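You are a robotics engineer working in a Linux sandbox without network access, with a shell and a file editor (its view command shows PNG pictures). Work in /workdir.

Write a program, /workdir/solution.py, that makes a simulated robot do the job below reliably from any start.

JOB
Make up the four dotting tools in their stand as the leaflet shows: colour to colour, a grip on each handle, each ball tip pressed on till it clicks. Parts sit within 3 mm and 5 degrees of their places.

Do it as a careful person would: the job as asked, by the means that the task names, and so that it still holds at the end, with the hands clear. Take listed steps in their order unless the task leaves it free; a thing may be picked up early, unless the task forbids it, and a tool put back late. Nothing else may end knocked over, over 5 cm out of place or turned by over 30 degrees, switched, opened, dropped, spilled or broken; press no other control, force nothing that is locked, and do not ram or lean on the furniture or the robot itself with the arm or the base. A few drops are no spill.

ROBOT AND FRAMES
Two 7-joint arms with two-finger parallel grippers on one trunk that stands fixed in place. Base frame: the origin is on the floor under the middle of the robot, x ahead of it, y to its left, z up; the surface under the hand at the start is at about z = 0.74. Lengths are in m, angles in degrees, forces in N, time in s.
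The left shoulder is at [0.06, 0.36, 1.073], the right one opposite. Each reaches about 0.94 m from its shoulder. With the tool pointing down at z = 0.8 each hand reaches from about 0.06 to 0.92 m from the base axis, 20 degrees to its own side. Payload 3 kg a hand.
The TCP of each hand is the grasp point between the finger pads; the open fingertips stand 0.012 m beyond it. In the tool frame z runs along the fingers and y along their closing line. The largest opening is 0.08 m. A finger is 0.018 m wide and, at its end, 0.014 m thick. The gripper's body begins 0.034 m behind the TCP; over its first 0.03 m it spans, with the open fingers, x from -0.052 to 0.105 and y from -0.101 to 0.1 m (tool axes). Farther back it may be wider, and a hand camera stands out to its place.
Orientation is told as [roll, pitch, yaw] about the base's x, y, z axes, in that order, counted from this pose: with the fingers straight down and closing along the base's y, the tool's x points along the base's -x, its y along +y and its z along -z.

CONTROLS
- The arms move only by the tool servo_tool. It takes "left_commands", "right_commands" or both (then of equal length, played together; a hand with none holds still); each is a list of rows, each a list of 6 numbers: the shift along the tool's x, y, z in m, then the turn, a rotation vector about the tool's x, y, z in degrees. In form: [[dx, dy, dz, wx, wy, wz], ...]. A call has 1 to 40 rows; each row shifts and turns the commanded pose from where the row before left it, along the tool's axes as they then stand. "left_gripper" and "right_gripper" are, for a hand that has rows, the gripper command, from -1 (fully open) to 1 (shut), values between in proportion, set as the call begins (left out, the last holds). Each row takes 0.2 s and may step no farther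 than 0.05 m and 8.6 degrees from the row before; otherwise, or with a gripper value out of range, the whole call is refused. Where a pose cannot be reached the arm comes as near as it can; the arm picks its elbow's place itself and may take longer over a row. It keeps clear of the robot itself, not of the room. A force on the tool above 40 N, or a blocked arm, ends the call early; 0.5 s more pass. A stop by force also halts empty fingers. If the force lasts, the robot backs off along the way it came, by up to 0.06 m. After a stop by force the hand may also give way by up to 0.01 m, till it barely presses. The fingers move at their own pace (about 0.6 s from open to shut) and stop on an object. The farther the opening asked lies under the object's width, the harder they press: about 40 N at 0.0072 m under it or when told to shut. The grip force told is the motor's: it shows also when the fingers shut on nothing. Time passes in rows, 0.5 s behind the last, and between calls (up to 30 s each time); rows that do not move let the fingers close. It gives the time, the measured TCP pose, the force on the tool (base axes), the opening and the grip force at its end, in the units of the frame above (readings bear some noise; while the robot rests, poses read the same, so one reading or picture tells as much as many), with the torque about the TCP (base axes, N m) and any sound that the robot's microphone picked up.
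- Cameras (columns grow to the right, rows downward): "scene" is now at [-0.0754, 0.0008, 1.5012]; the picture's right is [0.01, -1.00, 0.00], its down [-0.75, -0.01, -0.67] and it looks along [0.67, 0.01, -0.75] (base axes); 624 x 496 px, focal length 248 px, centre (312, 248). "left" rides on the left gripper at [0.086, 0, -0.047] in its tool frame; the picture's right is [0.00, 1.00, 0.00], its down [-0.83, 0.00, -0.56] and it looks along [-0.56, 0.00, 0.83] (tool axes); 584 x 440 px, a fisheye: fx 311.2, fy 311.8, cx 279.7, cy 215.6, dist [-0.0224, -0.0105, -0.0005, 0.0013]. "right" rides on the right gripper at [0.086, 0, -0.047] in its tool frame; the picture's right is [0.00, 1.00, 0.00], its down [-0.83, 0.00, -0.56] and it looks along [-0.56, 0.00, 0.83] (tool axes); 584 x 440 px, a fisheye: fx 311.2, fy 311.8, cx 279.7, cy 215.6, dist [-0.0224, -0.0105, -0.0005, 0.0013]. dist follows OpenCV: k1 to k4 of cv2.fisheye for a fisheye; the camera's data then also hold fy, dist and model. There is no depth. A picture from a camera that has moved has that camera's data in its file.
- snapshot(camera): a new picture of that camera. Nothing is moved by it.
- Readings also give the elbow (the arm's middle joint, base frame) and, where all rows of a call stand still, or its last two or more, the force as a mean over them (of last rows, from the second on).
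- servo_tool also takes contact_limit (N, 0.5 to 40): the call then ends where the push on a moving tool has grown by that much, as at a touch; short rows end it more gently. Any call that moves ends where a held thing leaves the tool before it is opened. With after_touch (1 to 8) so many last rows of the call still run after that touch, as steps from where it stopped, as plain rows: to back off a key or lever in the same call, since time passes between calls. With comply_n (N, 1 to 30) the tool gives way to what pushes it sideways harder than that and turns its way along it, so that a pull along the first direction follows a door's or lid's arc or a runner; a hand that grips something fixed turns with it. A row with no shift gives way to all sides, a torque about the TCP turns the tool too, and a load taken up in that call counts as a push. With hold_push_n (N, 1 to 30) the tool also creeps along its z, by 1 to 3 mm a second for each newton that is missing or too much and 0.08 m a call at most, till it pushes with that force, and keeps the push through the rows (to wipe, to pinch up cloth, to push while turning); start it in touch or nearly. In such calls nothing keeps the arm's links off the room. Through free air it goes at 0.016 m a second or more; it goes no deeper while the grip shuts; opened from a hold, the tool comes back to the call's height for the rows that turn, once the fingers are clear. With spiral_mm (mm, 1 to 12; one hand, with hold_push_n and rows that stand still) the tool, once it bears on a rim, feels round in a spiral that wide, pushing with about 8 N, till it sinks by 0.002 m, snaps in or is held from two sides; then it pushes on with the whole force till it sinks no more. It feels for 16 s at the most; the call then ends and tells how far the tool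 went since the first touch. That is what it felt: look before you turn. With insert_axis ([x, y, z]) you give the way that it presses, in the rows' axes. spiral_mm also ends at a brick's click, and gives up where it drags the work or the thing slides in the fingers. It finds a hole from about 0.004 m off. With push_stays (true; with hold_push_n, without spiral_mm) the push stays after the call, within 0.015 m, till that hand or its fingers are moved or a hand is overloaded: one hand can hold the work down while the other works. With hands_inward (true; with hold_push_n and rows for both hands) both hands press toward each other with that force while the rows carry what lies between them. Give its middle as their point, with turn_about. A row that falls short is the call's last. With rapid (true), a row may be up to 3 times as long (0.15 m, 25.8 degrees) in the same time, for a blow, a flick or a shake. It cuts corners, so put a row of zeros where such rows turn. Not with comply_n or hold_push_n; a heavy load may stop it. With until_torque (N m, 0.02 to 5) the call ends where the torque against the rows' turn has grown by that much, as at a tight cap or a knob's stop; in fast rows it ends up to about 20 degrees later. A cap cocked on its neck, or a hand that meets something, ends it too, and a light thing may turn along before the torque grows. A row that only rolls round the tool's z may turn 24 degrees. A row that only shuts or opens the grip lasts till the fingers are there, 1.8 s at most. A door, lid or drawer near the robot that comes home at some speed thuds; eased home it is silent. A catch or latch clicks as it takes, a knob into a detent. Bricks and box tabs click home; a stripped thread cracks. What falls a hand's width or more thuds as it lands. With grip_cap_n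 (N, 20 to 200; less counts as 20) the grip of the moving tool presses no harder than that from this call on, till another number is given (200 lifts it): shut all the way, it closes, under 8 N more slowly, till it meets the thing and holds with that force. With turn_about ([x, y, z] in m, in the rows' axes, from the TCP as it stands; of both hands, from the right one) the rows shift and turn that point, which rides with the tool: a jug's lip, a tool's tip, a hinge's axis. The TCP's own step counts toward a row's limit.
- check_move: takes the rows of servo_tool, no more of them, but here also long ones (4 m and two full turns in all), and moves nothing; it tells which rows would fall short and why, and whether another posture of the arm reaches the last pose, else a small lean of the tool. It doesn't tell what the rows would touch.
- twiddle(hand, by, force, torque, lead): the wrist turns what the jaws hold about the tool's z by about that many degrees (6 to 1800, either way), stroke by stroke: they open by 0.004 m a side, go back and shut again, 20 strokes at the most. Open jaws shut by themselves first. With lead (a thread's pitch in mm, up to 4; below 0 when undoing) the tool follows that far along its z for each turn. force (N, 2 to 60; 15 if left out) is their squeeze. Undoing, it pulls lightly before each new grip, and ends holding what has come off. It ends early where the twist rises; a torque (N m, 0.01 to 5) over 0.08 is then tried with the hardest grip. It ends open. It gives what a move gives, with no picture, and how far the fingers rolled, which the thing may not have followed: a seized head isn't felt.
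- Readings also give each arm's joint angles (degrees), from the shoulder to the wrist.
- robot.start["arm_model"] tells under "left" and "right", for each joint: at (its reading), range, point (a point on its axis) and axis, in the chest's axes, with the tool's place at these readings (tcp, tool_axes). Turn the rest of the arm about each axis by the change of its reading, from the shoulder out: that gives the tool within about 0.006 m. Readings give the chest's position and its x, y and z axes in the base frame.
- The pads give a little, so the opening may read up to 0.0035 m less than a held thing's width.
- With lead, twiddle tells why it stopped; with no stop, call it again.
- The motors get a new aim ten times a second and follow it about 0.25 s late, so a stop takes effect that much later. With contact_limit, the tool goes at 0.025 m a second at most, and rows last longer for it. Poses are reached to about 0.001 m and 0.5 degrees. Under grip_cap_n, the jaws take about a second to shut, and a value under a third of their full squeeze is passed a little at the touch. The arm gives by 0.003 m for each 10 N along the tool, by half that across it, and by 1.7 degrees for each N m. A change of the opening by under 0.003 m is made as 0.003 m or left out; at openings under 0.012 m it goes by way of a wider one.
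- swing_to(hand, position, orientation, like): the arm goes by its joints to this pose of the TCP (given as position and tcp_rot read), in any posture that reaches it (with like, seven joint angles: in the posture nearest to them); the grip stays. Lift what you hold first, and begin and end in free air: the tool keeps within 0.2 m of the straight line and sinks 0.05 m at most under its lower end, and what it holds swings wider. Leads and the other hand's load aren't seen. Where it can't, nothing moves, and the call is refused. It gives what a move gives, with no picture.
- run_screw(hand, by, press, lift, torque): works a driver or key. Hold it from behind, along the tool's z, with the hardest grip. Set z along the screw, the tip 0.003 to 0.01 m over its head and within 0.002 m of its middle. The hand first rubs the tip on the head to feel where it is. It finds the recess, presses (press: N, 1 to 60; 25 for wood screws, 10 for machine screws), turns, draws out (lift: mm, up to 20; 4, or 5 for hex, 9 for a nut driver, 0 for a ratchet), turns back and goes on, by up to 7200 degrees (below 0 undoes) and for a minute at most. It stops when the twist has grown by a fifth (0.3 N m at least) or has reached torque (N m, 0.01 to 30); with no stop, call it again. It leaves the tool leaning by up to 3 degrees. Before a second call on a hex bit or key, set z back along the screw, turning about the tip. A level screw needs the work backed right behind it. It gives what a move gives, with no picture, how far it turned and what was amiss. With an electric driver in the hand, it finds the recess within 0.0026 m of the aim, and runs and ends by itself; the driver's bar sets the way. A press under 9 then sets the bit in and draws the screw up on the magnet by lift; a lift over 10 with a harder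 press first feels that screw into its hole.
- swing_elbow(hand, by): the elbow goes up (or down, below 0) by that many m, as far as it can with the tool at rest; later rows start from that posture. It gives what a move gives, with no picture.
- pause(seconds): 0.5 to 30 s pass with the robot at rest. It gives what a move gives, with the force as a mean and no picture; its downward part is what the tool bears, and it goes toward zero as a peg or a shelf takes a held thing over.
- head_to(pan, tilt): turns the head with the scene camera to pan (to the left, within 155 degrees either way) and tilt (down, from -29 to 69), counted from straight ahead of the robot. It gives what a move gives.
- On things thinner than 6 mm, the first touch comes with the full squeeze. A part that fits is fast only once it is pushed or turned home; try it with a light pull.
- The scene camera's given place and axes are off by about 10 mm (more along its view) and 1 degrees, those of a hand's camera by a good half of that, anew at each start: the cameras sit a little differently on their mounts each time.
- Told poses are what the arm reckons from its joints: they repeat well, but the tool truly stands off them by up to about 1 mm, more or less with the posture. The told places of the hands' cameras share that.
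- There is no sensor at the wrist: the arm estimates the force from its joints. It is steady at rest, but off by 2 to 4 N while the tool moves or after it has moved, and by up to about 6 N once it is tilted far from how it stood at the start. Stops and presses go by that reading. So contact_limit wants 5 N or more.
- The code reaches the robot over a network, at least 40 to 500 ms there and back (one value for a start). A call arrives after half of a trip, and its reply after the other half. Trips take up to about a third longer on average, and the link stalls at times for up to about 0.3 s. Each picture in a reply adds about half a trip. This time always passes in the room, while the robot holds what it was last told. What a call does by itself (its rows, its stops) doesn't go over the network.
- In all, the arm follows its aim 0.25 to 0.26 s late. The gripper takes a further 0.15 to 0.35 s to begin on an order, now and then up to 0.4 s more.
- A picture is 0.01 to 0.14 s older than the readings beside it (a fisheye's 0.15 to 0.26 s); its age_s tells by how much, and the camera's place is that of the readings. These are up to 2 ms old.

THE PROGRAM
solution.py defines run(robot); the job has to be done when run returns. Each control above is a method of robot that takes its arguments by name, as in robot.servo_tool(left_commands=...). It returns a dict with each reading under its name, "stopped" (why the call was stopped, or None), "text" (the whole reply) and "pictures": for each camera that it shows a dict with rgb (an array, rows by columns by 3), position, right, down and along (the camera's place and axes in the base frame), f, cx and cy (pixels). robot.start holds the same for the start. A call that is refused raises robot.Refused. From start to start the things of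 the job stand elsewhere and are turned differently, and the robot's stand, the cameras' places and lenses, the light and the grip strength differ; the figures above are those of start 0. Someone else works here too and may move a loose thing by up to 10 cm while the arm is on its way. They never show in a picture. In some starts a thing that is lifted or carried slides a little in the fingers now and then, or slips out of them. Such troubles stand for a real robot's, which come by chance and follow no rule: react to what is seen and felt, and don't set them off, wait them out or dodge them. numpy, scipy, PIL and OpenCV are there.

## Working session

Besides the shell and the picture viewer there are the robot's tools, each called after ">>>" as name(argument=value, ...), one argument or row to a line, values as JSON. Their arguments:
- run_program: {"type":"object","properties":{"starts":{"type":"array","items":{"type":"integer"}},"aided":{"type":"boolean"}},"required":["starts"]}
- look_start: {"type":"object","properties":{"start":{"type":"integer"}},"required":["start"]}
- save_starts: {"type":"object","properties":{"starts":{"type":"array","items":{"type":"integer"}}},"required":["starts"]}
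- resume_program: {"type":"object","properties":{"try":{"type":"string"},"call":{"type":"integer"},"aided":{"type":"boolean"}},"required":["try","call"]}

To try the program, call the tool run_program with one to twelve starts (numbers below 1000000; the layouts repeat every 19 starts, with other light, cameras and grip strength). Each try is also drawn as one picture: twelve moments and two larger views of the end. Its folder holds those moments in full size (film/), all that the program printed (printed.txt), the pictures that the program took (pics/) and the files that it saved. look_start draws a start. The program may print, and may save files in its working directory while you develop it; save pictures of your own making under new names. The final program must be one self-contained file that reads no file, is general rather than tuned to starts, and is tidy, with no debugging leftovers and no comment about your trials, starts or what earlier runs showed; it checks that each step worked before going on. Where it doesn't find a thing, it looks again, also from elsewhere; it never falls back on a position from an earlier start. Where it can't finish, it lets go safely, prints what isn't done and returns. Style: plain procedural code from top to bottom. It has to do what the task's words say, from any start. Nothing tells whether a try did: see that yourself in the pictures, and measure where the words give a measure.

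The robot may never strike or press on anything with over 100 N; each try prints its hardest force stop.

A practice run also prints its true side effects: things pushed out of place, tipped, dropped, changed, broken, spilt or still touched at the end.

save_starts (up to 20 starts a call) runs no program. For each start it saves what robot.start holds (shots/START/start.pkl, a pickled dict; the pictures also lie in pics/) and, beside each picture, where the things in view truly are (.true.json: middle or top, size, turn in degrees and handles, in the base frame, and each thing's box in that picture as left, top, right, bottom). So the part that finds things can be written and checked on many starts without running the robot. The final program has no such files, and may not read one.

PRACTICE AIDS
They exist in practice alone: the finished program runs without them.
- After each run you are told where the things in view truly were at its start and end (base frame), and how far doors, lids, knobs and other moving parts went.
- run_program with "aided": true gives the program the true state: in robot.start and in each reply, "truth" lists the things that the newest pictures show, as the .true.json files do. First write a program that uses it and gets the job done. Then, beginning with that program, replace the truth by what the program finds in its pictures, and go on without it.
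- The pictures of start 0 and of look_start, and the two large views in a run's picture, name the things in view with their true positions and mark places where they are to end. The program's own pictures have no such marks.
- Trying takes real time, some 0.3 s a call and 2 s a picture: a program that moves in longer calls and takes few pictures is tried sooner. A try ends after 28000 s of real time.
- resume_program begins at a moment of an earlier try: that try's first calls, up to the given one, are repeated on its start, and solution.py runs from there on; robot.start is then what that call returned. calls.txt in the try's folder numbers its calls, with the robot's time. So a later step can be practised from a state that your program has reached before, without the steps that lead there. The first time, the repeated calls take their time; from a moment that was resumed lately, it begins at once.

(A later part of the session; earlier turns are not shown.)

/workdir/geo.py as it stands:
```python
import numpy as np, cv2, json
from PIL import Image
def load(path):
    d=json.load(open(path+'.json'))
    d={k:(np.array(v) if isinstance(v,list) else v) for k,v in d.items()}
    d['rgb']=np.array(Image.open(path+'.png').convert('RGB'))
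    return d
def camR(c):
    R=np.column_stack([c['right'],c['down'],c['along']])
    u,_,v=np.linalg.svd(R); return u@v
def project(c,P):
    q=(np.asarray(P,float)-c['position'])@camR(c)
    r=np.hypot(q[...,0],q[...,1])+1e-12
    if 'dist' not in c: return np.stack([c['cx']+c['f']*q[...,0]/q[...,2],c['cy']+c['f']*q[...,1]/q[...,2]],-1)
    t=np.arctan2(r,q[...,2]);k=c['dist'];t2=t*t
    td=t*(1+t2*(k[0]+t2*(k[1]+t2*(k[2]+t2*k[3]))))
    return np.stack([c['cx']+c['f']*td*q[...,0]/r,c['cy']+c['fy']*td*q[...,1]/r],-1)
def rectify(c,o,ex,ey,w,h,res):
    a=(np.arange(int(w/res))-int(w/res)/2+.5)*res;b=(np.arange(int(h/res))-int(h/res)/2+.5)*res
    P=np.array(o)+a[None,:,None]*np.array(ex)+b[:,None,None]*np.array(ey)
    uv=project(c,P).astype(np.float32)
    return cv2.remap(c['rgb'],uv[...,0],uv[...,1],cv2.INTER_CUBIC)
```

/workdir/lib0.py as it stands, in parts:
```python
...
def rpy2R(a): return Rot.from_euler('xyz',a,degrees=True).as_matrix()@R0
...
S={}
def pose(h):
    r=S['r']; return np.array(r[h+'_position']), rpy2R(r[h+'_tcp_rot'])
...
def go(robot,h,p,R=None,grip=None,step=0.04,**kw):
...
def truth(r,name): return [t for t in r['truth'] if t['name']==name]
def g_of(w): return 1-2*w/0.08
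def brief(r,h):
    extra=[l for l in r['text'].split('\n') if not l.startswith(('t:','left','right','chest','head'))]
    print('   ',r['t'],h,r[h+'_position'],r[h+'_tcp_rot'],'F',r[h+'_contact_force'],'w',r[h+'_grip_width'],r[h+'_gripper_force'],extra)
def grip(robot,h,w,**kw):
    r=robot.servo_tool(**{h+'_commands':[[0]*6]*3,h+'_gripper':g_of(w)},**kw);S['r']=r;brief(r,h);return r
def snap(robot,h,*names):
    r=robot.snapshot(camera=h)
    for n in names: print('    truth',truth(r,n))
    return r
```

View /workdir/pics/a.png

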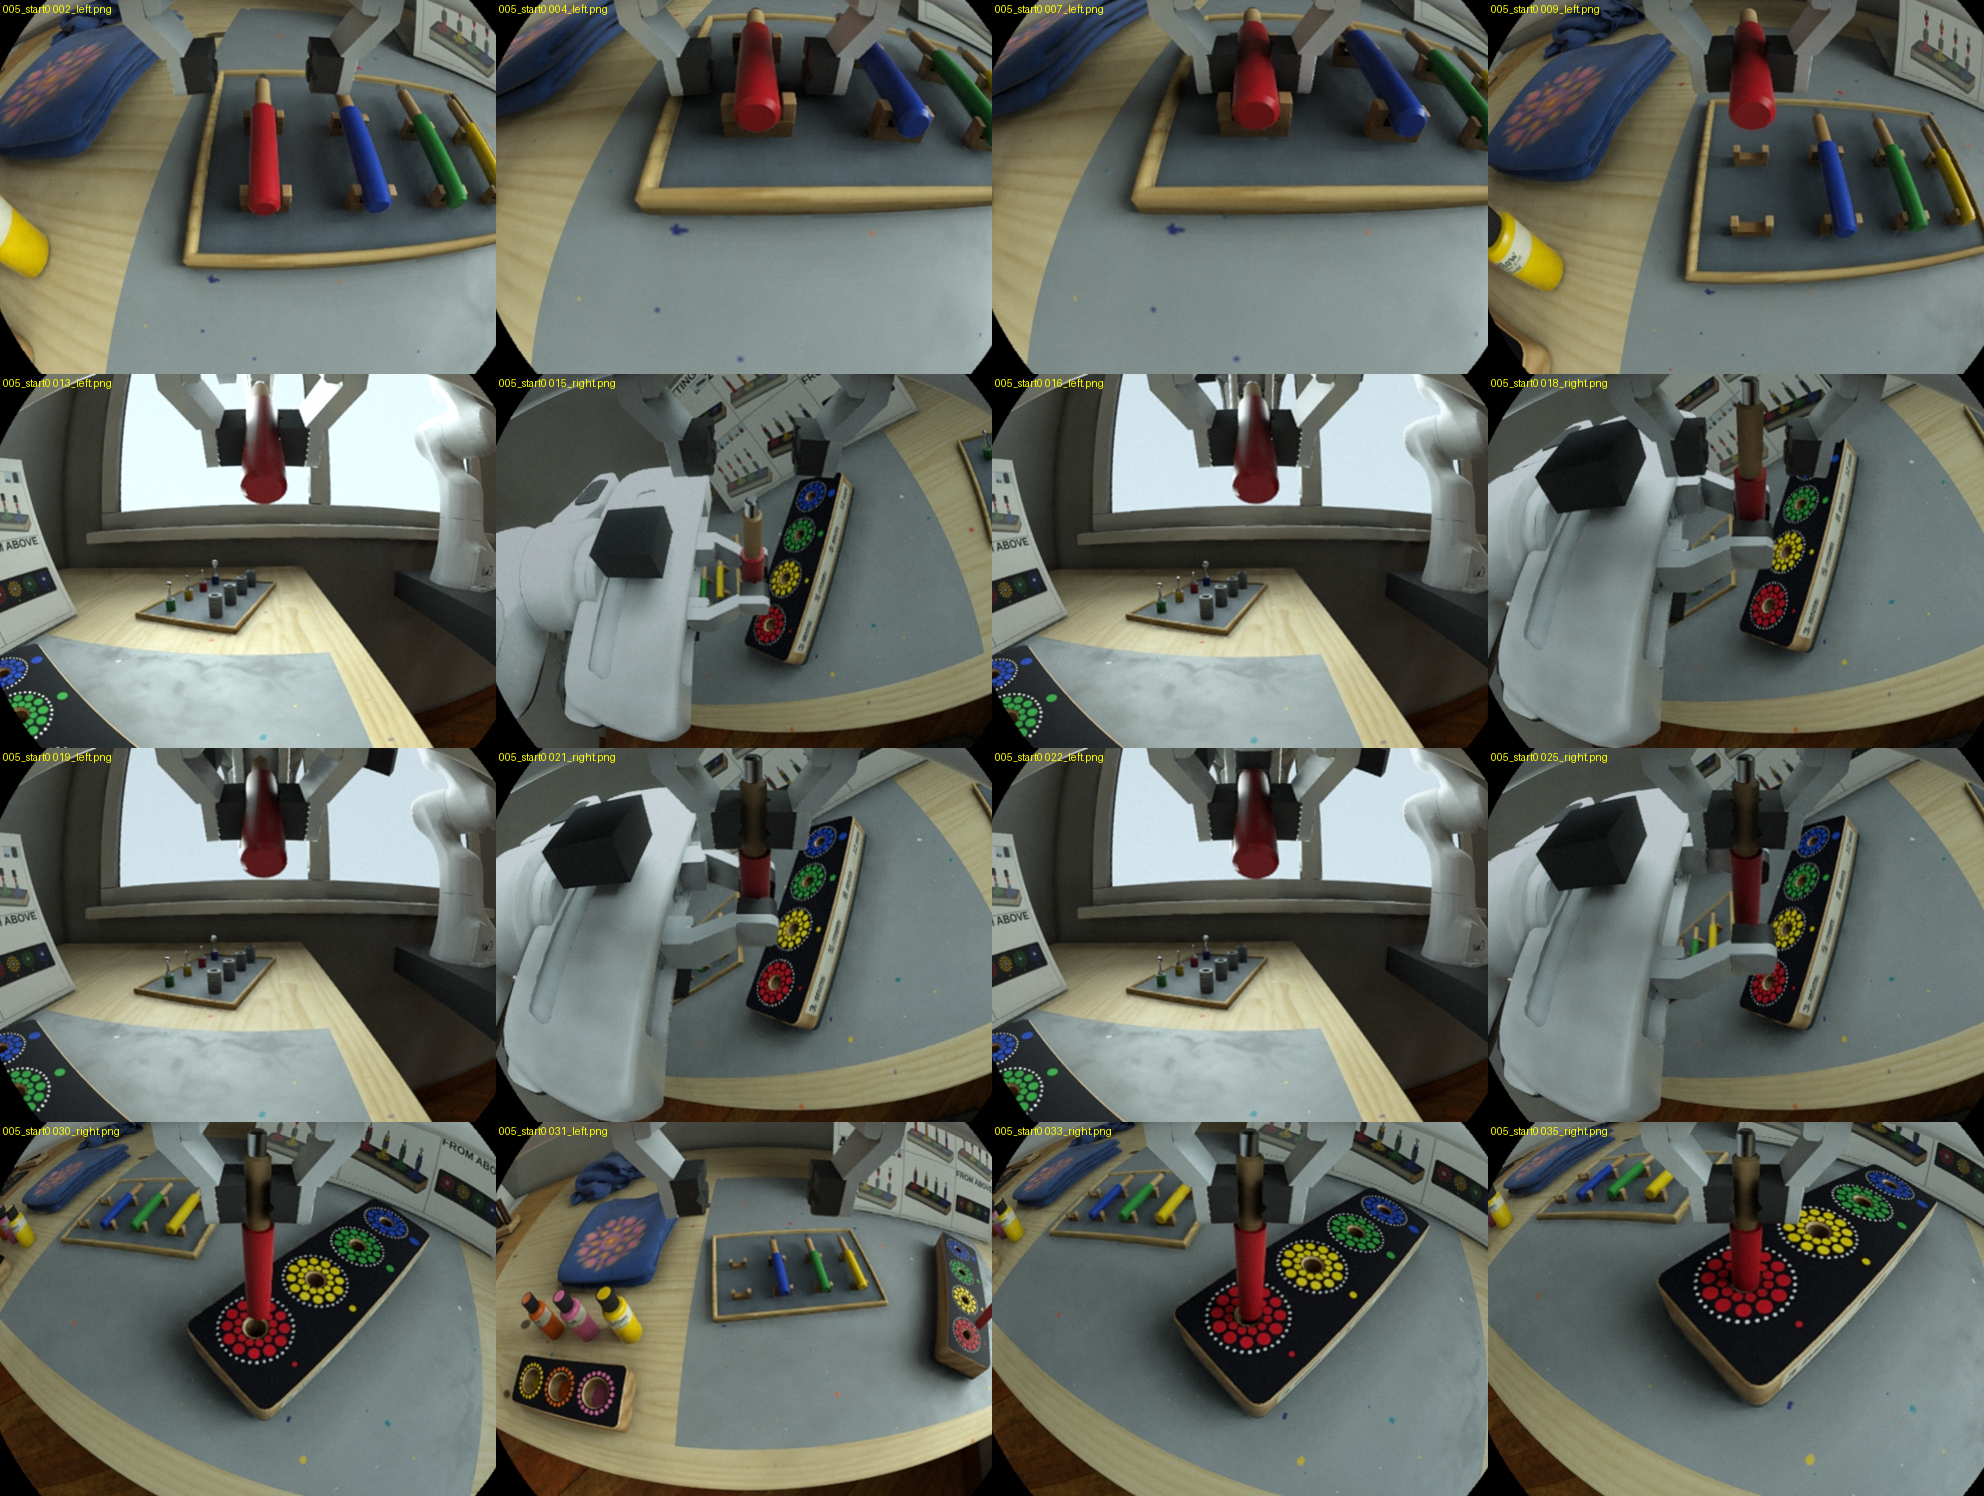

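View /workdir/pics/b.png

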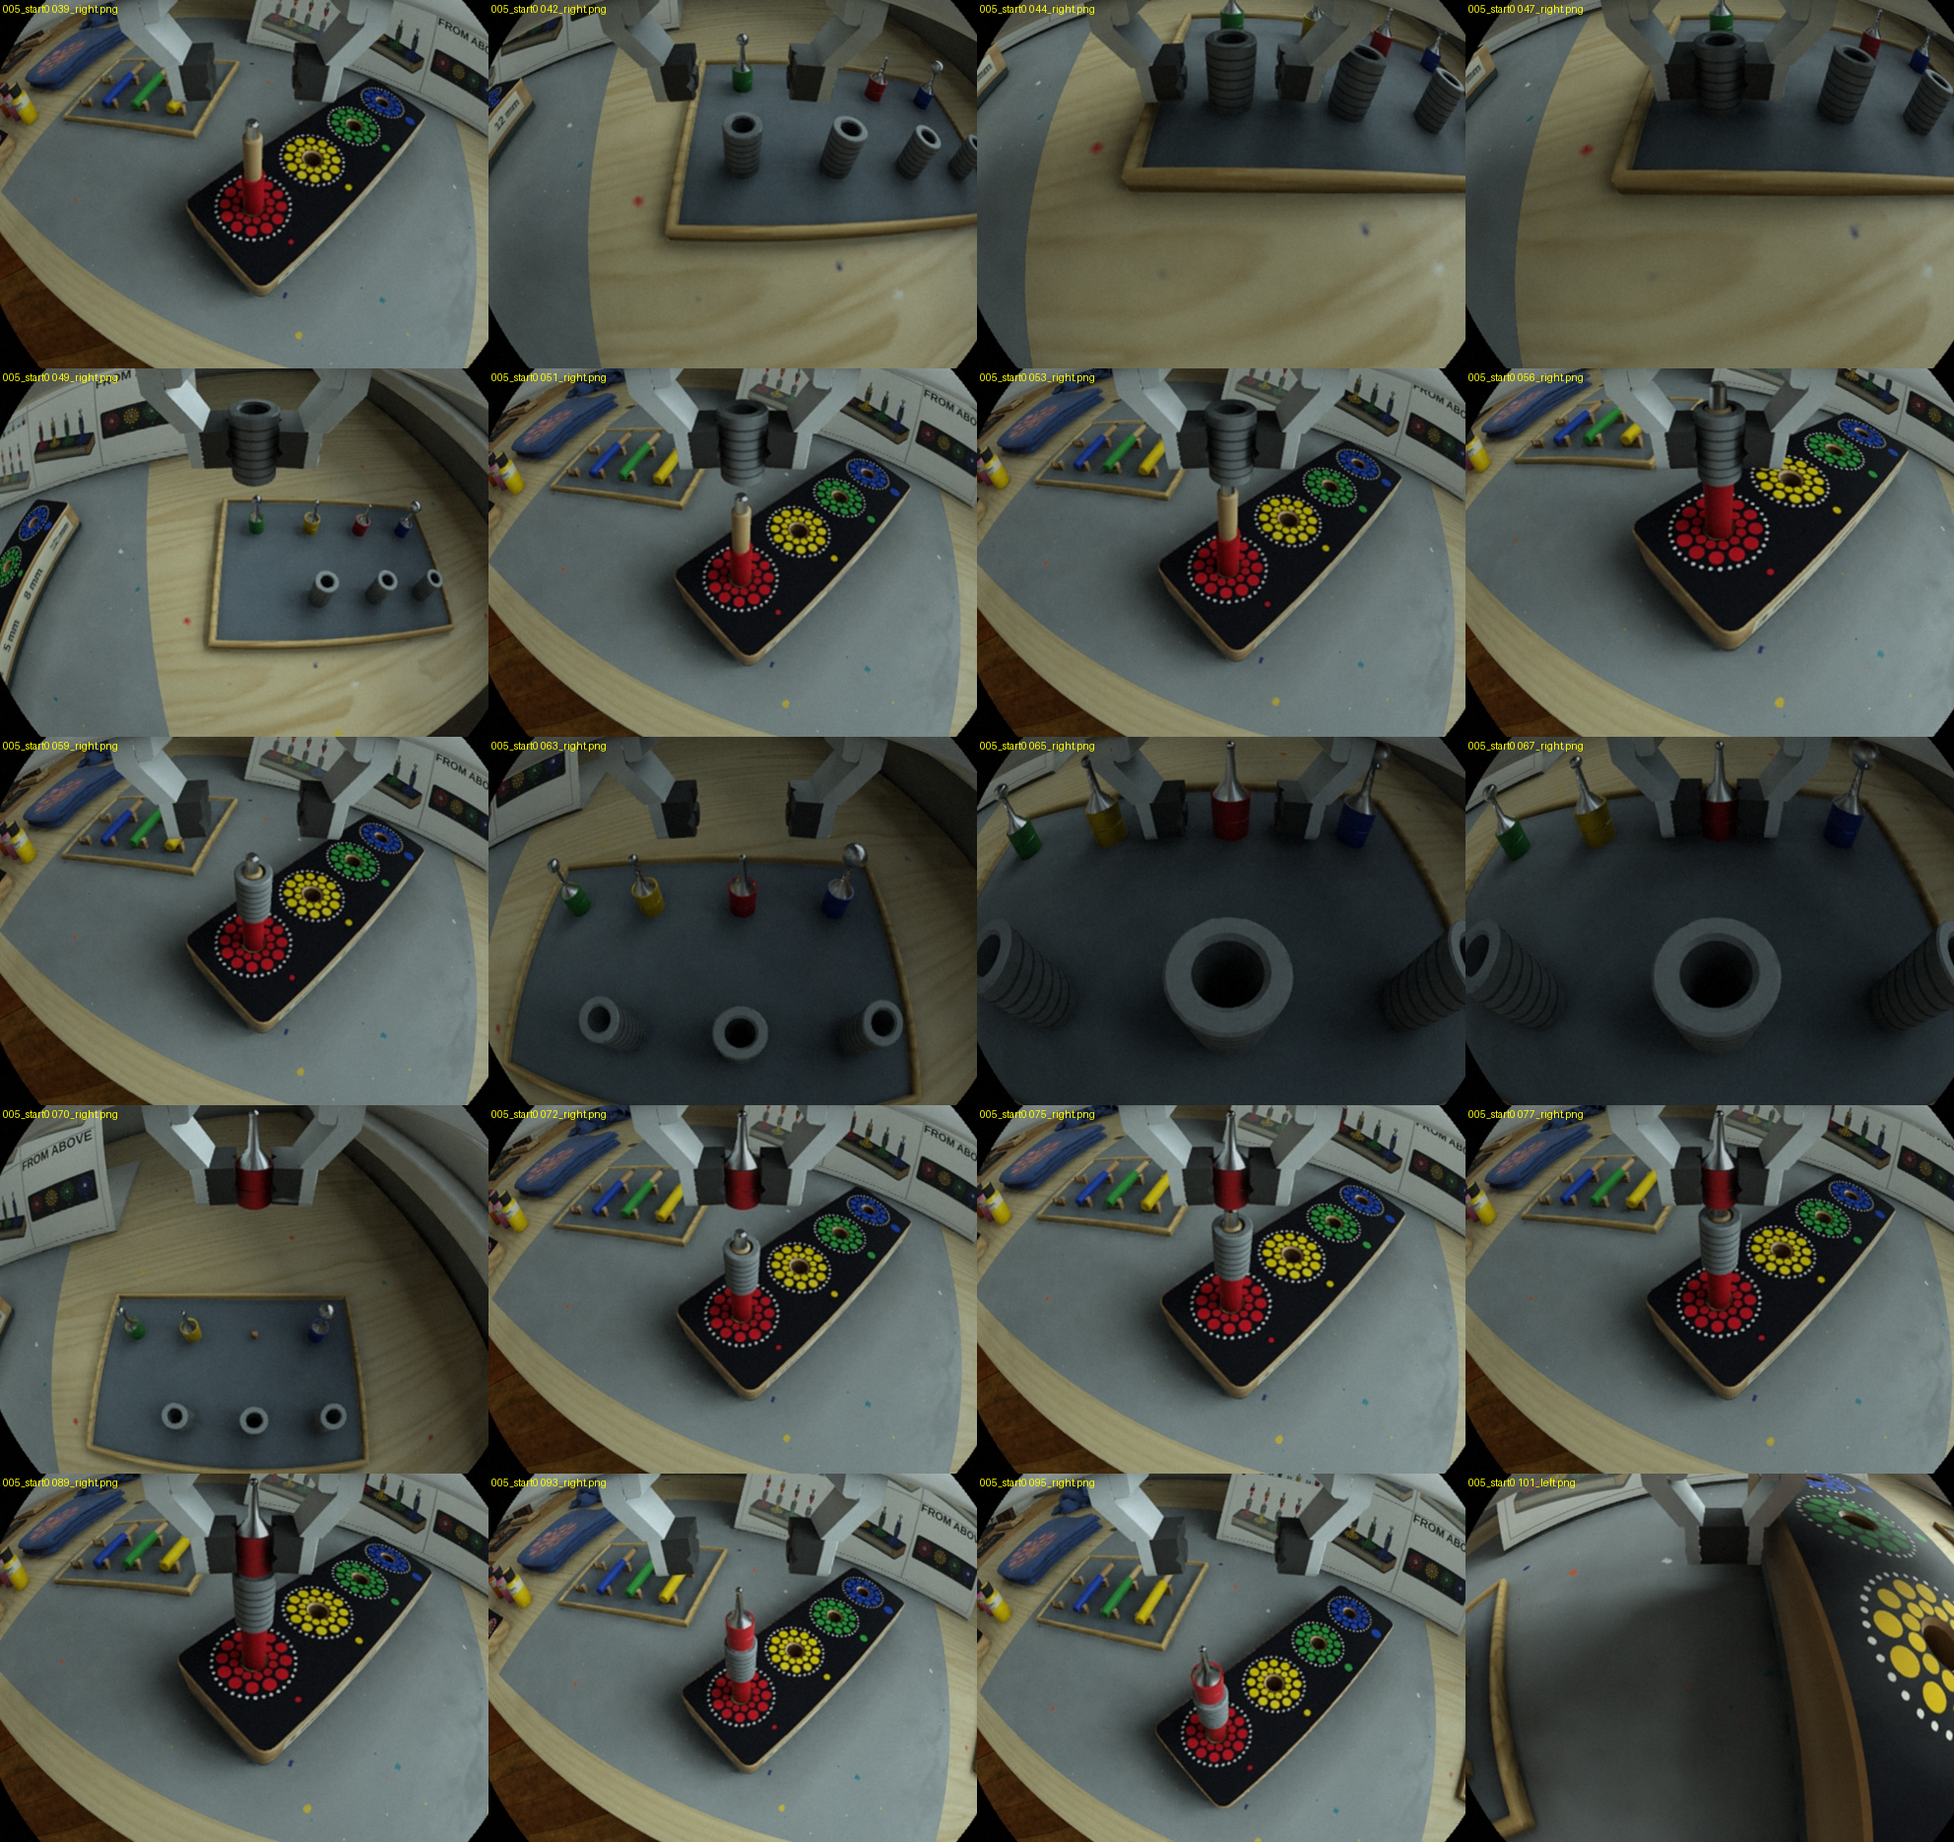

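```bash
cd /workdir; cat > body.py <<'E'
def near(r,name,p):
    t=min(truth(r,name),key=lambda t:np.linalg.norm(np.array(t['centre'])-p))
    print('    truth',name,t['centre'],'rel',np.round((np.array(t['centre'])-p)*1000,1),'tilt',t['tilt'],t['foot_top_z'])
def run(robot):
    S['r']=robot.start
    T=robot.start
    RG=rpy2R([0,0,-15]);fx=-RG[:,0]
    G=truth(T,'grey finger grip')
    for gr,(off,tilt) in zip(G,[(0.002,0),(0.004,0),(0,8),(0,25)]):
        print('TEST',off,tilt)
        g=np.array(gr['centre']);g[2]=0.766;c=g.copy();g=g+fx*off
        R=rpy2R([0,tilt,-15])
        if tilt>20: g[2]=0.77
        go(robot,'right',g+[0,0,0.06],R,grip=g_of(0.035))
        go(robot,'right',g,R,step=0.01,contact_limit=10)
        grip(robot,'right',0);near(snap(robot,'right'),'grey finger grip',pose('right')[0])
        go(robot,'right',g+[0,0,0.04],R,step=0.02);near(snap(robot,'right'),'grey finger grip',pose('right')[0]);brief(S['r'],'right')
        go(robot,'right',g,R,step=0.01,contact_limit=6)
        grip(robot,'right',0.035)
        go(robot,'right',g+[0,0,0.06],R)
    for name,(off,tilt) in zip(['red','yellow','green'],[(0.002,0),(0,8),(0,20)]):
        print('TEST',name,off,tilt)
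        name+=' ball tip'
        g=np.array(truth(T,name)[0]['centre']);g[2]=0.761;g=g+fx*off
        R=rpy2R([0,tilt,-15])
        go(robot,'right',g+[0,0,0.06],R,grip=g_of(0.03))
        go(robot,'right',g,R,step=0.01,contact_limit=10)
        grip(robot,'right',0);near(snap(robot,'right'),name,pose('right')[0])
        go(robot,'right',g+[0,0,0.04],R,step=0.02);near(snap(robot,'right'),name,pose('right')[0]);brief(S['r'],'right')
        go(robot,'right',g,R,step=0.01,contact_limit=6)
        grip(robot,'right',0.03)
        go(robot,'right',g+[0,0,0.06],R)
    go(robot,'right',[0.5,-0.35,0.95],RG)
    for name,(off,tilt) in zip(['red','yellow','green'],[(0.003,0),(0.003,8),(0.005,20)]):
        print('TEST',name,off,tilt)
        name+=' tool handle'
        h=truth(T,name)[0];a=np.radians(h['yaw']-90);d=np.array([np.cos(a),np.sin(a),0])
        g=np.array(h['centre'])-d*0.018+[0,0,off]
        R=rpy2R([0,tilt,h['yaw']-90])
        go(robot,'left',g+[0,0,0.06],R,grip=g_of(0.03))
        go(robot,'left',g,R,step=0.01,contact_limit=10)
        grip(robot,'left',0);near(snap(robot,'left'),name,pose('left')[0])
        go(robot,'left',g+[0,0,0.04],R,step=0.02);near(snap(robot,'left'),name,pose('left')[0]);brief(S['r'],'left')
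        go(robot,'left',g,R,step=0.01,contact_limit=6)
        grip(robot,'left',0.03)
        go(robot,'left',g+[0,0,0.06],R)
    st=truth(T,'tool stand')[0];y=np.radians(st['yaw']);ex=np.array([np.cos(y),np.sin(y),0]);ey=np.array([-np.sin(y),np.cos(y),0])
    c=np.array(st['centre'])+ey*0.06;c[2]=0.775;R=rpy2R([0,0,st['yaw']-90+180])
    go(robot,'left',c+[0,0,0.1],R,grip=g_of(0.06))
    go(robot,'left',c,R,step=0.01,contact_limit=10)
    for i in range(4):
        r=go(robot,'left',c-ey*0.015*(i+1),R,step=0.004);brief(r,'left');snap(robot,'left','tool stand')
    c=c-ey*0.06
    for i in range(3):
        r=go(robot,'left',c-(ey*0.8+ex*0.6)*0.015*(i+1),R,step=0.004);brief(r,'left');snap(robot,'left','tool stand')
    go(robot,'left',pose('left')[0]+[0,0,0.16]+ey*0.02,R)
E
cat lib0.py body.py > solution.py
```

```text
(no output)
```

>>> run_program(
  starts=[0],
  aided=true,
)

```text
start 0: the program ran to its end; ended at 140 s after 108 calls; force stops 1, the hardest at 40 N; side effects: none; picture: runs/006_start0/film.png
truly, at the start (base frame, m): tool stand middle [0.604, 0.046, 0.759], turned -28.0 degrees; red tool handle middle [0.648, 0.373, 0.758], turned 96.0 degrees; grey finger grip middle [0.56, -0.218, 0.76], turned -105.0 degrees; yellow tool handle middle [0.663, 0.224, 0.758], turned 96.0 degrees; grey finger grip middle [0.547, -0.267, 0.76], turned -105.0 degrees; green tool handle middle [0.658, 0.273, 0.758], turned 96.0 degrees; grey finger grip middle [0.534, -0.315, 0.76], turned -105.0 degrees; blue tool handle middle [0.653, 0.323, 0.758], turned 96.0 degrees; grey finger grip middle [0.52, -0.363, 0.76], turned -105.0 degrees; red ball tip middle [0.601, -0.333, 0.763], turned 75.0 degrees; yellow ball tip middle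 [0.614, -0.285, 0.764], turned 75.0 degrees; green ball tip middle [0.627, -0.237, 0.766], turned 75.0 degrees; blue ball tip middle [0.588, -0.382, 0.768], turned 75.0 degrees; tip tray middle [0.574, -0.3, 0.745], turned -105.0 degrees; handle tray middle [0.66, 0.298, 0.749], turned -84.0 degrees; leaflet middle [0.891, -0.004, 0.873], turned -96.0 degrees
truly, at the end (base frame, m): tool stand middle [0.558, -0.027, 0.759], turned -26.0 degrees; red tool handle middle [0.648, 0.373, 0.758], turned 96.0 degrees; grey finger grip middle [0.56, -0.217, 0.76], turned -105.0 degrees; yellow tool handle middle [0.662, 0.223, 0.758], turned 96.0 degrees; grey finger grip middle [0.547, -0.267, 0.76], turned -105.0 degrees; green tool handle middle [0.657, 0.273, 0.758], turned 96.0 degrees; grey finger grip middle [0.534, -0.315, 0.76], turned -105.0 degrees; blue tool handle middle [0.653, 0.323, 0.758], turned 96.0 degrees; grey finger grip middle [0.52, -0.363, 0.76], turned -106.0 degrees; red ball tip middle [0.602, -0.333, 0.763], turned 75.0 degrees; yellow ball tip middle [0.614, -0.285, 0.764], turned 75.0 degrees; green ball tip middle [0.627, -0.237, 0.766], turned 75.0 degrees; blue ball tip middle [0.588, -0.382, 0.768], turned 75.0 degrees; tip tray middle [0.574, -0.3, 0.745], turned -105.0 degrees; handle tray middle [0.66, 0.298, 0.749], turned -84.0 degrees; leaflet middle [0.891, -0.004, 0.873], turned -96.0 degrees
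28.0, 'tilt': 0, 'foot_top_z': [0.74, 0.778]}]
go left [0.611  0.0592 0.775 ] err [1.8 2.  1.6] [ 0.18  0.13 -0.2 ] stopped in row 5 (left hand): the force on the tool passed its limit at 40 N (the readings are from after the stop); the commanded pose is now the measured one [35.2, 39.9, -6.8, 107.8, 7.8, 32.9, 85.1] []
    131.7 left [0.6128, 0.0612, 0.7766] [0.2, -0.1, 61.8] F [1.1, -0.1, -1.0] w 0.0601 0.0 ['stops so far: 1, the hardest at 40 N', 'stopped in row 5 (left hand): the force on the tool passed its limit at 40 N (the readings are from after the stop); the commanded pose is now the measured one']
    truth [{'name': 'tool stand', 'centre': [0.589, 0.018, 0.759], 'size': [0.25, 0.08, 0.038], 'yaw': -28.0, 'tilt': 0, 'foot_top_z': [0.74, 0.778]}]
go left [0.604 0.046 0.775] err [3.3 4.2 1.9] [ 0.09 -0.05  0.  ] None [36.3, 39.9, -6.8, 107.8, 7.9, 32.7, 86.4] []
    133.3 left [0.6073, 0.0502, 0.7769] [0.0, -0.1, 62.0] F [3.7, 8.0, 3.6] w 0.0601 0.0 ['stops so far: 1, the hardest at 40 N']
    truth [{'name': 'tool stand', 'centre': [0.584, 0.007, 0.759], 'size': [0.25, 0.08, 0.038], 'yaw': -28.0, 'tilt': 0, 'foot_top_z': [0.74, 0.778]}]
go left [0.5904 0.0396 0.775 ] err [0.5 0.5 1. ] [ 0.04 -0.14  0.4 ] None [38.0, 38.9, -6.8, 110.0, 7.9, 31.4, 88.3] []
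    135.2 left [0.5909, 0.0401, 0.776] [-0.1, -0.1, 62.4] F [6.3, 9.7, 4.3] w 0.0601 0.0 ['stops so far: 1, the hardest at 40 N']
    truth [{'name': 'tool stand', 'centre': [0.574, -0.006, 0.759], 'size': [0.25, 0.08, 0.038], 'yaw': -28.0, 'tilt': 0, 'foot_top_z': [0.74, 0.778]}]
go left [0.5768 0.0333 0.775 ] err [ 0.1 -0.8 -0.5] [-0.05 -0.09  0.5 ] None [39.3, 38.1, -6.7, 111.9, 8.1, 30.3, 89.6] []
    136.6 left [0.5769, 0.0325, 0.7745] [-0.1, 0.0, 62.5] F [5.8, 6.6, 1.0] w 0.0601 0.5 ['stops so far: 1, the hardest at 40 N']
    truth [{'name': 'tool stand', 'centre': [0.566, -0.017, 0.759], 'size': [0.25, 0.08, 0.038], 'yaw': -27.0, 'tilt': 0, 'foot_top_z': [0.74, 0.778]}]
go left [0.5633 0.0269 0.775 ] err [-0.6  0.   0. ] [-0.18 -0.13  0.2 ] None [40.3, 37.0, -6.5, 114.0, 8.1, 29.2, 90.3] []
    138.2 left [0.5627, 0.0269, 0.775] [-0.2, 0.1, 62.2] F [6.3, 6.7, 1.1] w 0.0603 0.2 ['stops so far: 1, the hardest at 40 N']
    truth [{'name': 'tool stand', 'centre': [0.558, -0.027, 0.759], 'size': [0.25, 0.08, 0.038], 'yaw': -26.0, 'tilt': 0, 'foot_top_z': [0.74, 0.778]}]
go left [0.5721 0.0446 0.935 ] err [-2.8 -4.  -1.5] [-0.04  0.14 -0.9 ] None [40.8, 18.8, -9.1, 115.1, 4.2, 46.6, 90.3] []
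```

```bash
cd /workdir; grep -v '^go.*None' runs/006_start0/printed.txt | sed -e "s/'size': \[[^]]*\], //g" | cut -c1-170
```

```text
TEST 0.002 0
    6.2 right [0.5623, -0.219, 0.7664] [0.0, 0.1, -14.9] F [1.2, -1.8, 2.0] w 0.0166 40.7 []
    truth grey finger grip [0.56, -0.218, 0.76] rel [-2.3  1.  -6.4] tilt 0 [0.745, 0.775]
    truth grey finger grip [0.559, -0.218, 0.8] rel [-2.7  0.9 -5.8] tilt 0 [0.785, 0.814]
    7.2 right [0.5617, -0.2189, 0.8058] [0.1, 0.0, -15.4] F [-1.4, -3.2, -2.5] w 0.0166 40.3 []
go right [ 0.5619 -0.2185  0.766 ] err [0.2 0.5 0.3] [ 0.07 -0.12  0.1 ] stopped in row 4 (right hand): the force on the tool changed by as much as was asked; the command
    11.4 right [0.5621, -0.218, 0.7663] [0.1, -0.1, -14.9] F [-1.6, -1.1, 0.7] w 0.0346 0.1 []
TEST 0.004 0
    17.8 right [0.5508, -0.2679, 0.7658] [-0.2, -0.3, -14.9] F [0.4, -2.0, -0.4] w 0.0166 40.2 []
    truth grey finger grip [0.547, -0.267, 0.76] rel [-3.8  0.9 -5.8] tilt 0 [0.745, 0.775]
    truth grey finger grip [0.547, -0.267, 0.8] rel [-4.   1.7 -6. ] tilt 1 [0.785, 0.815]
    19.0 right [0.551, -0.2687, 0.806] [0.2, 0.3, -15.0] F [-2.4, -1.1, -2.8] w 0.0166 39.5 []
    22.8 right [0.5514, -0.2673, 0.7665] [-0.3, 0.1, -15.0] F [-1.4, -0.5, 0.7] w 0.0346 0.1 []
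TEST 0 8
    29.2 right [0.5343, -0.3156, 0.7661] [-0.4, 8.0, -15.2] F [-2.2, -2.0, -0.6] w 0.0166 39.3 []
    truth grey finger grip [0.533, -0.316, 0.76] rel [-1.3 -0.4 -6.1] tilt 0 [0.745, 0.775]
    truth grey finger grip [0.533, -0.315, 0.799] rel [-0.6  0.2 -6.7] tilt 0 [0.785, 0.814]
    30.2 right [0.5336, -0.3152, 0.8057] [0.2, 8.0, -15.1] F [-0.4, -1.1, -2.7] w 0.0166 39.8 []
go right [ 0.534 -0.315  0.766] err [ 0.2 -0.6  0.1] [ 0.17 -0.15 -0.13] stopped in row 4 (right hand): the force on the tool changed by as much as was asked; the command
    34.5 right [0.5342, -0.3156, 0.7662] [0.2, 7.9, -15.1] F [-1.9, -2.3, -0.1] w 0.0346 0.1 []
TEST 0 25
    41.1 right [0.5201, -0.3632, 0.7691] [-0.1, 24.9, -15.0] F [-0.1, 1.6, 0.8] w 0.0166 40.5 []
    truth grey finger grip [0.52, -0.363, 0.76] rel [-0.1  0.2 -9.1] tilt 0 [0.745, 0.774]
    truth grey finger grip [0.52, -0.363, 0.801] rel [-0.2  0.  -9.7] tilt 0 [0.786, 0.816]
    42.3 right [0.5202, -0.363, 0.8107] [-0.1, 24.9, -15.0] F [-2.1, -0.4, -2.0] w 0.0166 40.4 []
    46.1 right [0.5197, -0.3629, 0.7696] [-0.1, 25.0, -15.5] F [-1.1, 0.6, 0.7] w 0.0346 0.1 []
TEST red 0.002 0
    53.0 right [0.6026, -0.3337, 0.7613] [0.0, -0.2, -15.2] F [-0.8, -0.6, -0.1] w 0.013 39.7 []
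    truth red ball tip [0.601, -0.333, 0.763] rel [-1.6  0.7  1.7] tilt 0 [0.745, 0.782]
    truth red ball tip [0.601, -0.333, 0.803] rel [-1.5  0.8  1.9] tilt 0 [0.785, 0.822]
    54.0 right [0.6025, -0.3338, 0.8011] [0.0, -0.2, -15.2] F [-0.3, -1.7, -1.2] w 0.013 39.9 []
go right [ 0.6029 -0.3335  0.761 ] err [ 0.3 -0.2  0.2] [-0.12 -0.07  0.3 ] stopped in row 5 (right hand): the force on the tool changed by as much as was asked; the comm
    58.2 right [0.6032, -0.3337, 0.7612] [-0.2, 0.4, -14.7] F [0.2, -1.0, 1.6] w 0.0299 0.1 []
TEST yellow 0 8
    64.4 right [0.6145, -0.2841, 0.7609] [0.1, 8.2, -14.9] F [-1.4, 1.3, 1.0] w 0.0127 40.1 []
    truth yellow ball tip [0.615, -0.284, 0.765] rel [0.5 0.1 4.1] tilt 0 [0.745, 0.784]
    truth yellow ball tip [0.614, -0.285, 0.804] rel [0.3 0.3 3.7] tilt 0 [0.785, 0.824]
    65.6 right [0.6137, -0.2853, 0.8003] [0.1, 8.3, -14.9] F [-0.8, -1.5, -3.2] w 0.0127 39.8 []
    69.4 right [0.6136, -0.285, 0.7613] [0.2, 7.8, -14.8] F [-0.5, -1.3, 0.4] w 0.0299 0.0 []
TEST green 0 20
    75.7 right [0.6273, -0.2372, 0.7618] [0.2, 20.0, -14.9] F [0.2, 0.8, -0.2] w 0.013 39.8 []
    truth green ball tip [0.627, -0.237, 0.766] rel [-0.3  0.2  4.2] tilt 0 [0.745, 0.787]
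    truth green ball tip [0.627, -0.237, 0.805] rel [0.7 0.1 4.4] tilt 0 [0.784, 0.826]
    76.7 right [0.6263, -0.2371, 0.8006] [0.2, 20.0, -14.9] F [0.1, -0.9, -2.1] w 0.013 41.0 []
go right [ 0.627 -0.237  0.761] err [0.1 0.  0.4] [-0.32 -0.12  0.  ] stopped in row 4 (right hand): the force on the tool changed by as much as was asked; the commanded 
    80.9 right [0.6271, -0.237, 0.7614] [-0.3, 19.8, -15.1] F [-2.3, -1.3, 0.1] w 0.0299 0.0 []
TEST red 0.003 0
    90.9 left [0.6305, 0.3714, 0.762] [0.3, -0.3, 6.4] F [-0.1, 0.1, -0.3] w 0.0117 40.1 []
    truth red tool handle [0.648, 0.373, 0.759] rel [17.5  1.6 -3. ] tilt 90 [0.751, 0.766]
    truth red tool handle [0.647, 0.372, 0.798] rel [17.2  1.  -3.2] tilt 90 [0.79, 0.805]
    91.9 left [0.6298, 0.371, 0.8012] [-0.2, 0.0, 6.0] F [0.6, -1.1, 0.8] w 0.0117 39.9 []
    95.7 left [0.6303, 0.3711, 0.7608] [0.3, -0.2, 6.1] F [-0.5, -2.8, 0.7] w 0.0296 0.0 []
TEST yellow 0.003 8
    102.5 left [0.645, 0.2222, 0.7618] [-0.3, 8.1, 6.0] F [-0.4, 0.2, 1.4] w 0.0117 40.9 []
    truth yellow tool handle [0.663, 0.224, 0.759] rel [18.   1.8 -2.8] tilt 90 [0.751, 0.766]
    truth yellow tool handle [0.663, 0.224, 0.797] rel [17.4  1.8 -3.5] tilt 90 [0.79, 0.805]
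    103.5 left [0.6456, 0.2222, 0.8005] [-0.3, 8.1, 6.0] F [-0.6, 0.1, -1.3] w 0.0117 40.0 []
go left [0.6451 0.2221 0.761 ] err [-0.3 -0.4  0.3] [0.19 0.12 0.07] stopped in row 4 (left hand): the force on the tool changed by as much as was asked; the commanded po
    107.7 left [0.6448, 0.2217, 0.7614] [0.2, 8.1, 6.1] F [0.2, -2.5, 1.5] w 0.0296 0.0 []
TEST green 0.005 20
    114.2 left [0.6409, 0.2719, 0.7619] [0.1, 20.0, 6.0] F [1.5, -2.1, 0.3] w 0.012 39.6 []
    truth green tool handle [0.658, 0.273, 0.759] rel [17.1  1.1 -2.9] tilt 90 [0.751, 0.766]
    truth green tool handle [0.657, 0.273, 0.8] rel [16.8  2.1 -3.5] tilt 90 [0.793, 0.808]
    115.4 left [0.6402, 0.2709, 0.8035] [0.1, 20.0, 6.0] F [0.0, -2.6, -0.2] w 0.012 40.0 []
    119.1 left [0.6401, 0.2712, 0.7627] [0.2, 20.0, 6.4] F [-0.2, -2.1, 1.1] w 0.0299 0.1 []
    128.2 left [0.6266, 0.0892, 0.7747] [0.0, -0.1, 62.3] F [4.2, 4.7, -1.0] w 0.0601 0.1 []
    truth [{'name': 'tool stand', 'centre': [0.604, 0.046, 0.759], 'yaw': -28.0, 'tilt': 0, 'foot_top_z': [0.74, 0.778]}]
    129.8 left [0.619, 0.0739, 0.7767] [0.3, 0.0, 61.9] F [4.4, 9.2, 2.5] w 0.0601 0.1 []
    truth [{'name': 'tool stand', 'centre': [0.596, 0.031, 0.759], 'yaw': -28.0, 'tilt': 0, 'foot_top_z': [0.74, 0.778]}]
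go left [0.611  0.0592 0.775 ] err [1.8 2.  1.6] [ 0.18  0.13 -0.2 ] stopped in row 5 (left hand): the force on the tool passed its limit at 40 N (the readings are from a
    131.7 left [0.6128, 0.0612, 0.7766] [0.2, -0.1, 61.8] F [1.1, -0.1, -1.0] w 0.0601 0.0 ['stops so far: 1, the hardest at 40 N', 'stopped in row 5 (left hand): the for
    truth [{'name': 'tool stand', 'centre': [0.589, 0.018, 0.759], 'yaw': -28.0, 'tilt': 0, 'foot_top_z': [0.74, 0.778]}]
    133.3 left [0.6073, 0.0502, 0.7769] [0.0, -0.1, 62.0] F [3.7, 8.0, 3.6] w 0.0601 0.0 ['stops so far: 1, the hardest at 40 N']
    truth [{'name': 'tool stand', 'centre': [0.584, 0.007, 0.759], 'yaw': -28.0, 'tilt': 0, 'foot_top_z': [0.74, 0.778]}]
    135.2 left [0.5909, 0.0401, 0.776] [-0.1, -0.1, 62.4] F [6.3, 9.7, 4.3] w 0.0601 0.0 ['stops so far: 1, the hardest at 40 N']
    truth [{'name': 'tool stand', 'centre': [0.574, -0.006, 0.759], 'yaw': -28.0, 'tilt': 0, 'foot_top_z': [0.74, 0.778]}]
    136.6 left [0.5769, 0.0325, 0.7745] [-0.1, 0.0, 62.5] F [5.8, 6.6, 1.0] w 0.0601 0.5 ['stops so far: 1, the hardest at 40 N']
    truth [{'name': 'tool stand', 'centre': [0.566, -0.017, 0.759], 'yaw': -27.0, 'tilt': 0, 'foot_top_z': [0.74, 0.778]}]
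    138.2 left [0.5627, 0.0269, 0.775] [-0.2, 0.1, 62.2] F [6.3, 6.7, 1.1] w 0.0603 0.2 ['stops so far: 1, the hardest at 40 N']
    truth [{'name': 'tool stand', 'centre': [0.558, -0.027, 0.759], 'yaw': -26.0, 'tilt': 0, 'foot_top_z': [0.74, 0.778]}]
```

```bash
cd /workdir; cat > standfit.py <<'E'
from geo import *
from scipy.optimize import least_squares
from scipy.spatial.transform import Rotation as Rot
def pattern(r1=0.0116,r2=0.019,r3=0.025,pitch=0.06):
    P=[];K=[]
    for i in range(4):
        c=np.array([(i-1.5)*pitch,0])
        for n,r,a0,k in [(12,r1,0,0),(12,r2,15,1),(36,r3,0,2)]:
            a=np.radians(a0+np.arange(n)*360/n)
            P+=list(c+r*np.c_[np.cos(a),np.sin(a)]);K+=[k]*n
    return np.array(P),np.array(K)
def centroids(c,o,R,P,K,res=0.0002):
    im=rectify(c,o,R[:,0],R[:,1],0.25,0.07,res).astype(np.float32)
    v=im.max(2);w=im.min(2)
    out=[]
    for p,k in zip(P,K):
        rad=[0.0024,0.0038,0.0011][k]/res
        q=p/res+np.array([v.shape[1]/2-.5,v.shape[0]/2-.5])
        img=w if k==2 else v
        n=int(rad*2+12)
        for it in range(12):
            pt=cv2.getRectSubPix(img,(2*n+1,2*n+1),tuple(q))
            yy,xx=np.mgrid[-n:n+1,-n:n+1]
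            m=np.clip((rad+(0.0009 if k==2 else 0.0004)/res-np.hypot(xx,yy))+.5,0,1)
            wv=np.clip(pt-0.4*np.percentile(pt[m>0],95),0,None)*m
            d=np.array([(wv*xx).sum(),(wv*yy).sum()])/(wv.sum()+1e-9)
            q=q+d
        out.append((q-np.array([v.shape[1]/2-.5,v.shape[0]/2-.5]))*res)
    return np.array(out),im
if __name__=='__main__':
    c=load('runs/003_start0/pics/011_left')
    R=Rot.from_euler('z',-28,degrees=True).as_matrix();o=np.array([0.604,0.046,0.778])+R@[-0.0002,0.0055,0]
    P,K=pattern(pitch=0.0606)
    prm=np.array([0.0116,0.019,0.025])
    for it in range(6):
        Q,im=centroids(c,o,R,P,K)
        uv=project(c,o+np.c_[Q,np.zeros(len(Q))]@R.T)
        def f(x):
            P,_=pattern(*x[6:]);R2=R@Rot.from_rotvec(x[3:6]).as_matrix()
            return (project(c,o+x[:3]+np.c_[P,np.zeros(len(P))]@R2.T)-uv).ravel()
        s=least_squares(f,np.r_[np.zeros(6),prm],loss='cauchy',f_scale=0.2,x_scale=1e-3)
        o=o+s.x[:3];R=R@Rot.from_rotvec(s.x[3:6]).as_matrix();prm=s.x[6:];P,K=pattern(*prm)
        e=np.linalg.norm(s.fun.reshape(-1,2),axis=1)
        print(o,Rot.from_matrix(R).as_euler('xyz',degrees=True),prm,[np.median(e[K==k]) for k in range(3)])
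    Image.fromarray(im.astype('uint8')).save('pics/a.png')
E
python3 standfit.py
```

```text
[0.60482153 0.05038507 0.78024518] [ -1.04673262   0.81403333 -27.43331915] [0.01148497 0.01847607 0.02449119] [np.float64(0.20297015426051668), np.float64(0.19164295225895756), np.float64(0.18867417220023724)]
[0.60482244 0.05038523 0.78024479] [ -1.04607788   0.8141636  -27.43335237] [0.01148195 0.01847608 0.0244909 ] [np.float64(0.20362487447464162), np.float64(0.19029565866441941), np.float64(0.1874743080967449)]
[0.60482262 0.05038525 0.78024456] [ -1.04627591   0.81405397 -27.43338723] [0.01148207 0.01847613 0.02449098] [np.float64(0.20284072129855246), np.float64(0.19055919951963207), np.float64(0.186527216363776)]
[0.60482263 0.05038523 0.78024458] [ -1.04617041   0.81408503 -27.43337745] [0.01148205 0.01847612 0.02449098] [np.float64(0.20302209913441824), np.float64(0.19038337704907285), np.float64(0.1867586697434744)]
[0.60482262 0.05038524 0.78024456] [ -1.04622754   0.8140669  -27.43338397] [0.01148207 0.01847613 0.02449097] [np.float64(0.20294934280200042), np.float64(0.19039309162255363), np.float64(0.186994859595341)]
[0.60482263 0.05038523 0.78024457] [ -1.04615506   0.81408086 -27.43338261] [0.01148205 0.01847612 0.02449098] [np.float64(0.20284444544736566), np.float64(0.19040083249522616), np.float64(0.18676512640246146)]
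```

```bash
cd /workdir; cat > t1.py <<'E'
from geo import *
from lib0 import rpy2R
RL=rpy2R([0,-45,-90]);pl=np.array([0.5,0,0.92])
def box(lo,hi):
    E=[]
    for a in range(3):
        for s in range(4):
            p=np.array(lo,float);b,c=[i for i in range(3) if i!=a]
            if s&1:p[b]=hi[b]
            if s&2:p[c]=hi[c]
            q=p.copy();q[a]=hi[a];E.append(np.linspace(p,q,20))
    return E
out=[]
for n in ['005','008','011','020']:
    c=load(f'runs/004_start0/pics/{n}_right')
    im=cv2.resize((255*(c['rgb']/255.)**0.6).astype('uint8'),None,fx=1.6,fy=1.6,interpolation=cv2.INTER_CUBIC)
    for lo,hi,col in [((-0.018,-0.102,-0.09),(0.018,0.102,-0.034),(255,0,0)),((-0.055,-0.015,-0.085),(-0.025,0.015,-0.052),(0,255,0)),((-0.009,0.04,-0.009),(0.009,0.054,0.012),(0,0,255))]:
        for e in box(lo,hi):
            uv=project(c,pl+e@RL.T)
            cv2.polylines(im,[((uv+.5)*1.6*16).astype(np.int32)],False,col,1,cv2.LINE_AA,4)
    out.append(im)
Image.fromarray(np.vstack([np.hstack(out[:2]),np.hstack(out[2:])])).save('pics/a.png')
# leaflet: side view overlay
out=[]
y=np.radians(-6);ex=np.array([np.cos(y),np.sin(y),0]);ey=np.array([-np.sin(y),np.cos(y),0]);o=np.array([0.891,-0.004,0.74])
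for n in ['003_start0/pics/002_left','003_start0/pics/000_right','005_start0/pics/013_left','005_start0/pics/009_left']:
    c=load('runs/'+n)
    im=cv2.resize((255*(c['rgb']/255.)**0.6).astype('uint8'),None,fx=1.6,fy=1.6,interpolation=cv2.INTER_CUBIC)
    for e in box((-0.0965,-0.21,0),(0.0965,0.21,0.265)):
        uv=project(c,o+e@np.array([ex,ey,[0,0,1]]));cv2.polylines(im,[((uv+.5)*1.6*16).astype(np.int32)],False,(255,0,0),1,cv2.LINE_AA,4)
    for s in (-.21,.21):
      for tx,col in [(0.0,(0,255,0)),(0.05,(0,0,255))]:
        e=np.linspace([-0.0965,s,0],[tx,s,0.265],20)
        uv=project(c,o+e@np.array([ex,ey,[0,0,1]]));cv2.polylines(im,[((uv+.5)*1.6*16).astype(np.int32)],False,col,1,cv2.LINE_AA,4)
    out.append(im)
Image.fromarray(np.vstack([np.hstack(out[:2]),np.hstack(out[2:])])[::-1,::-1]).save('pics/b.png')
E
python3 t1.py
```

```text
(no output)
```

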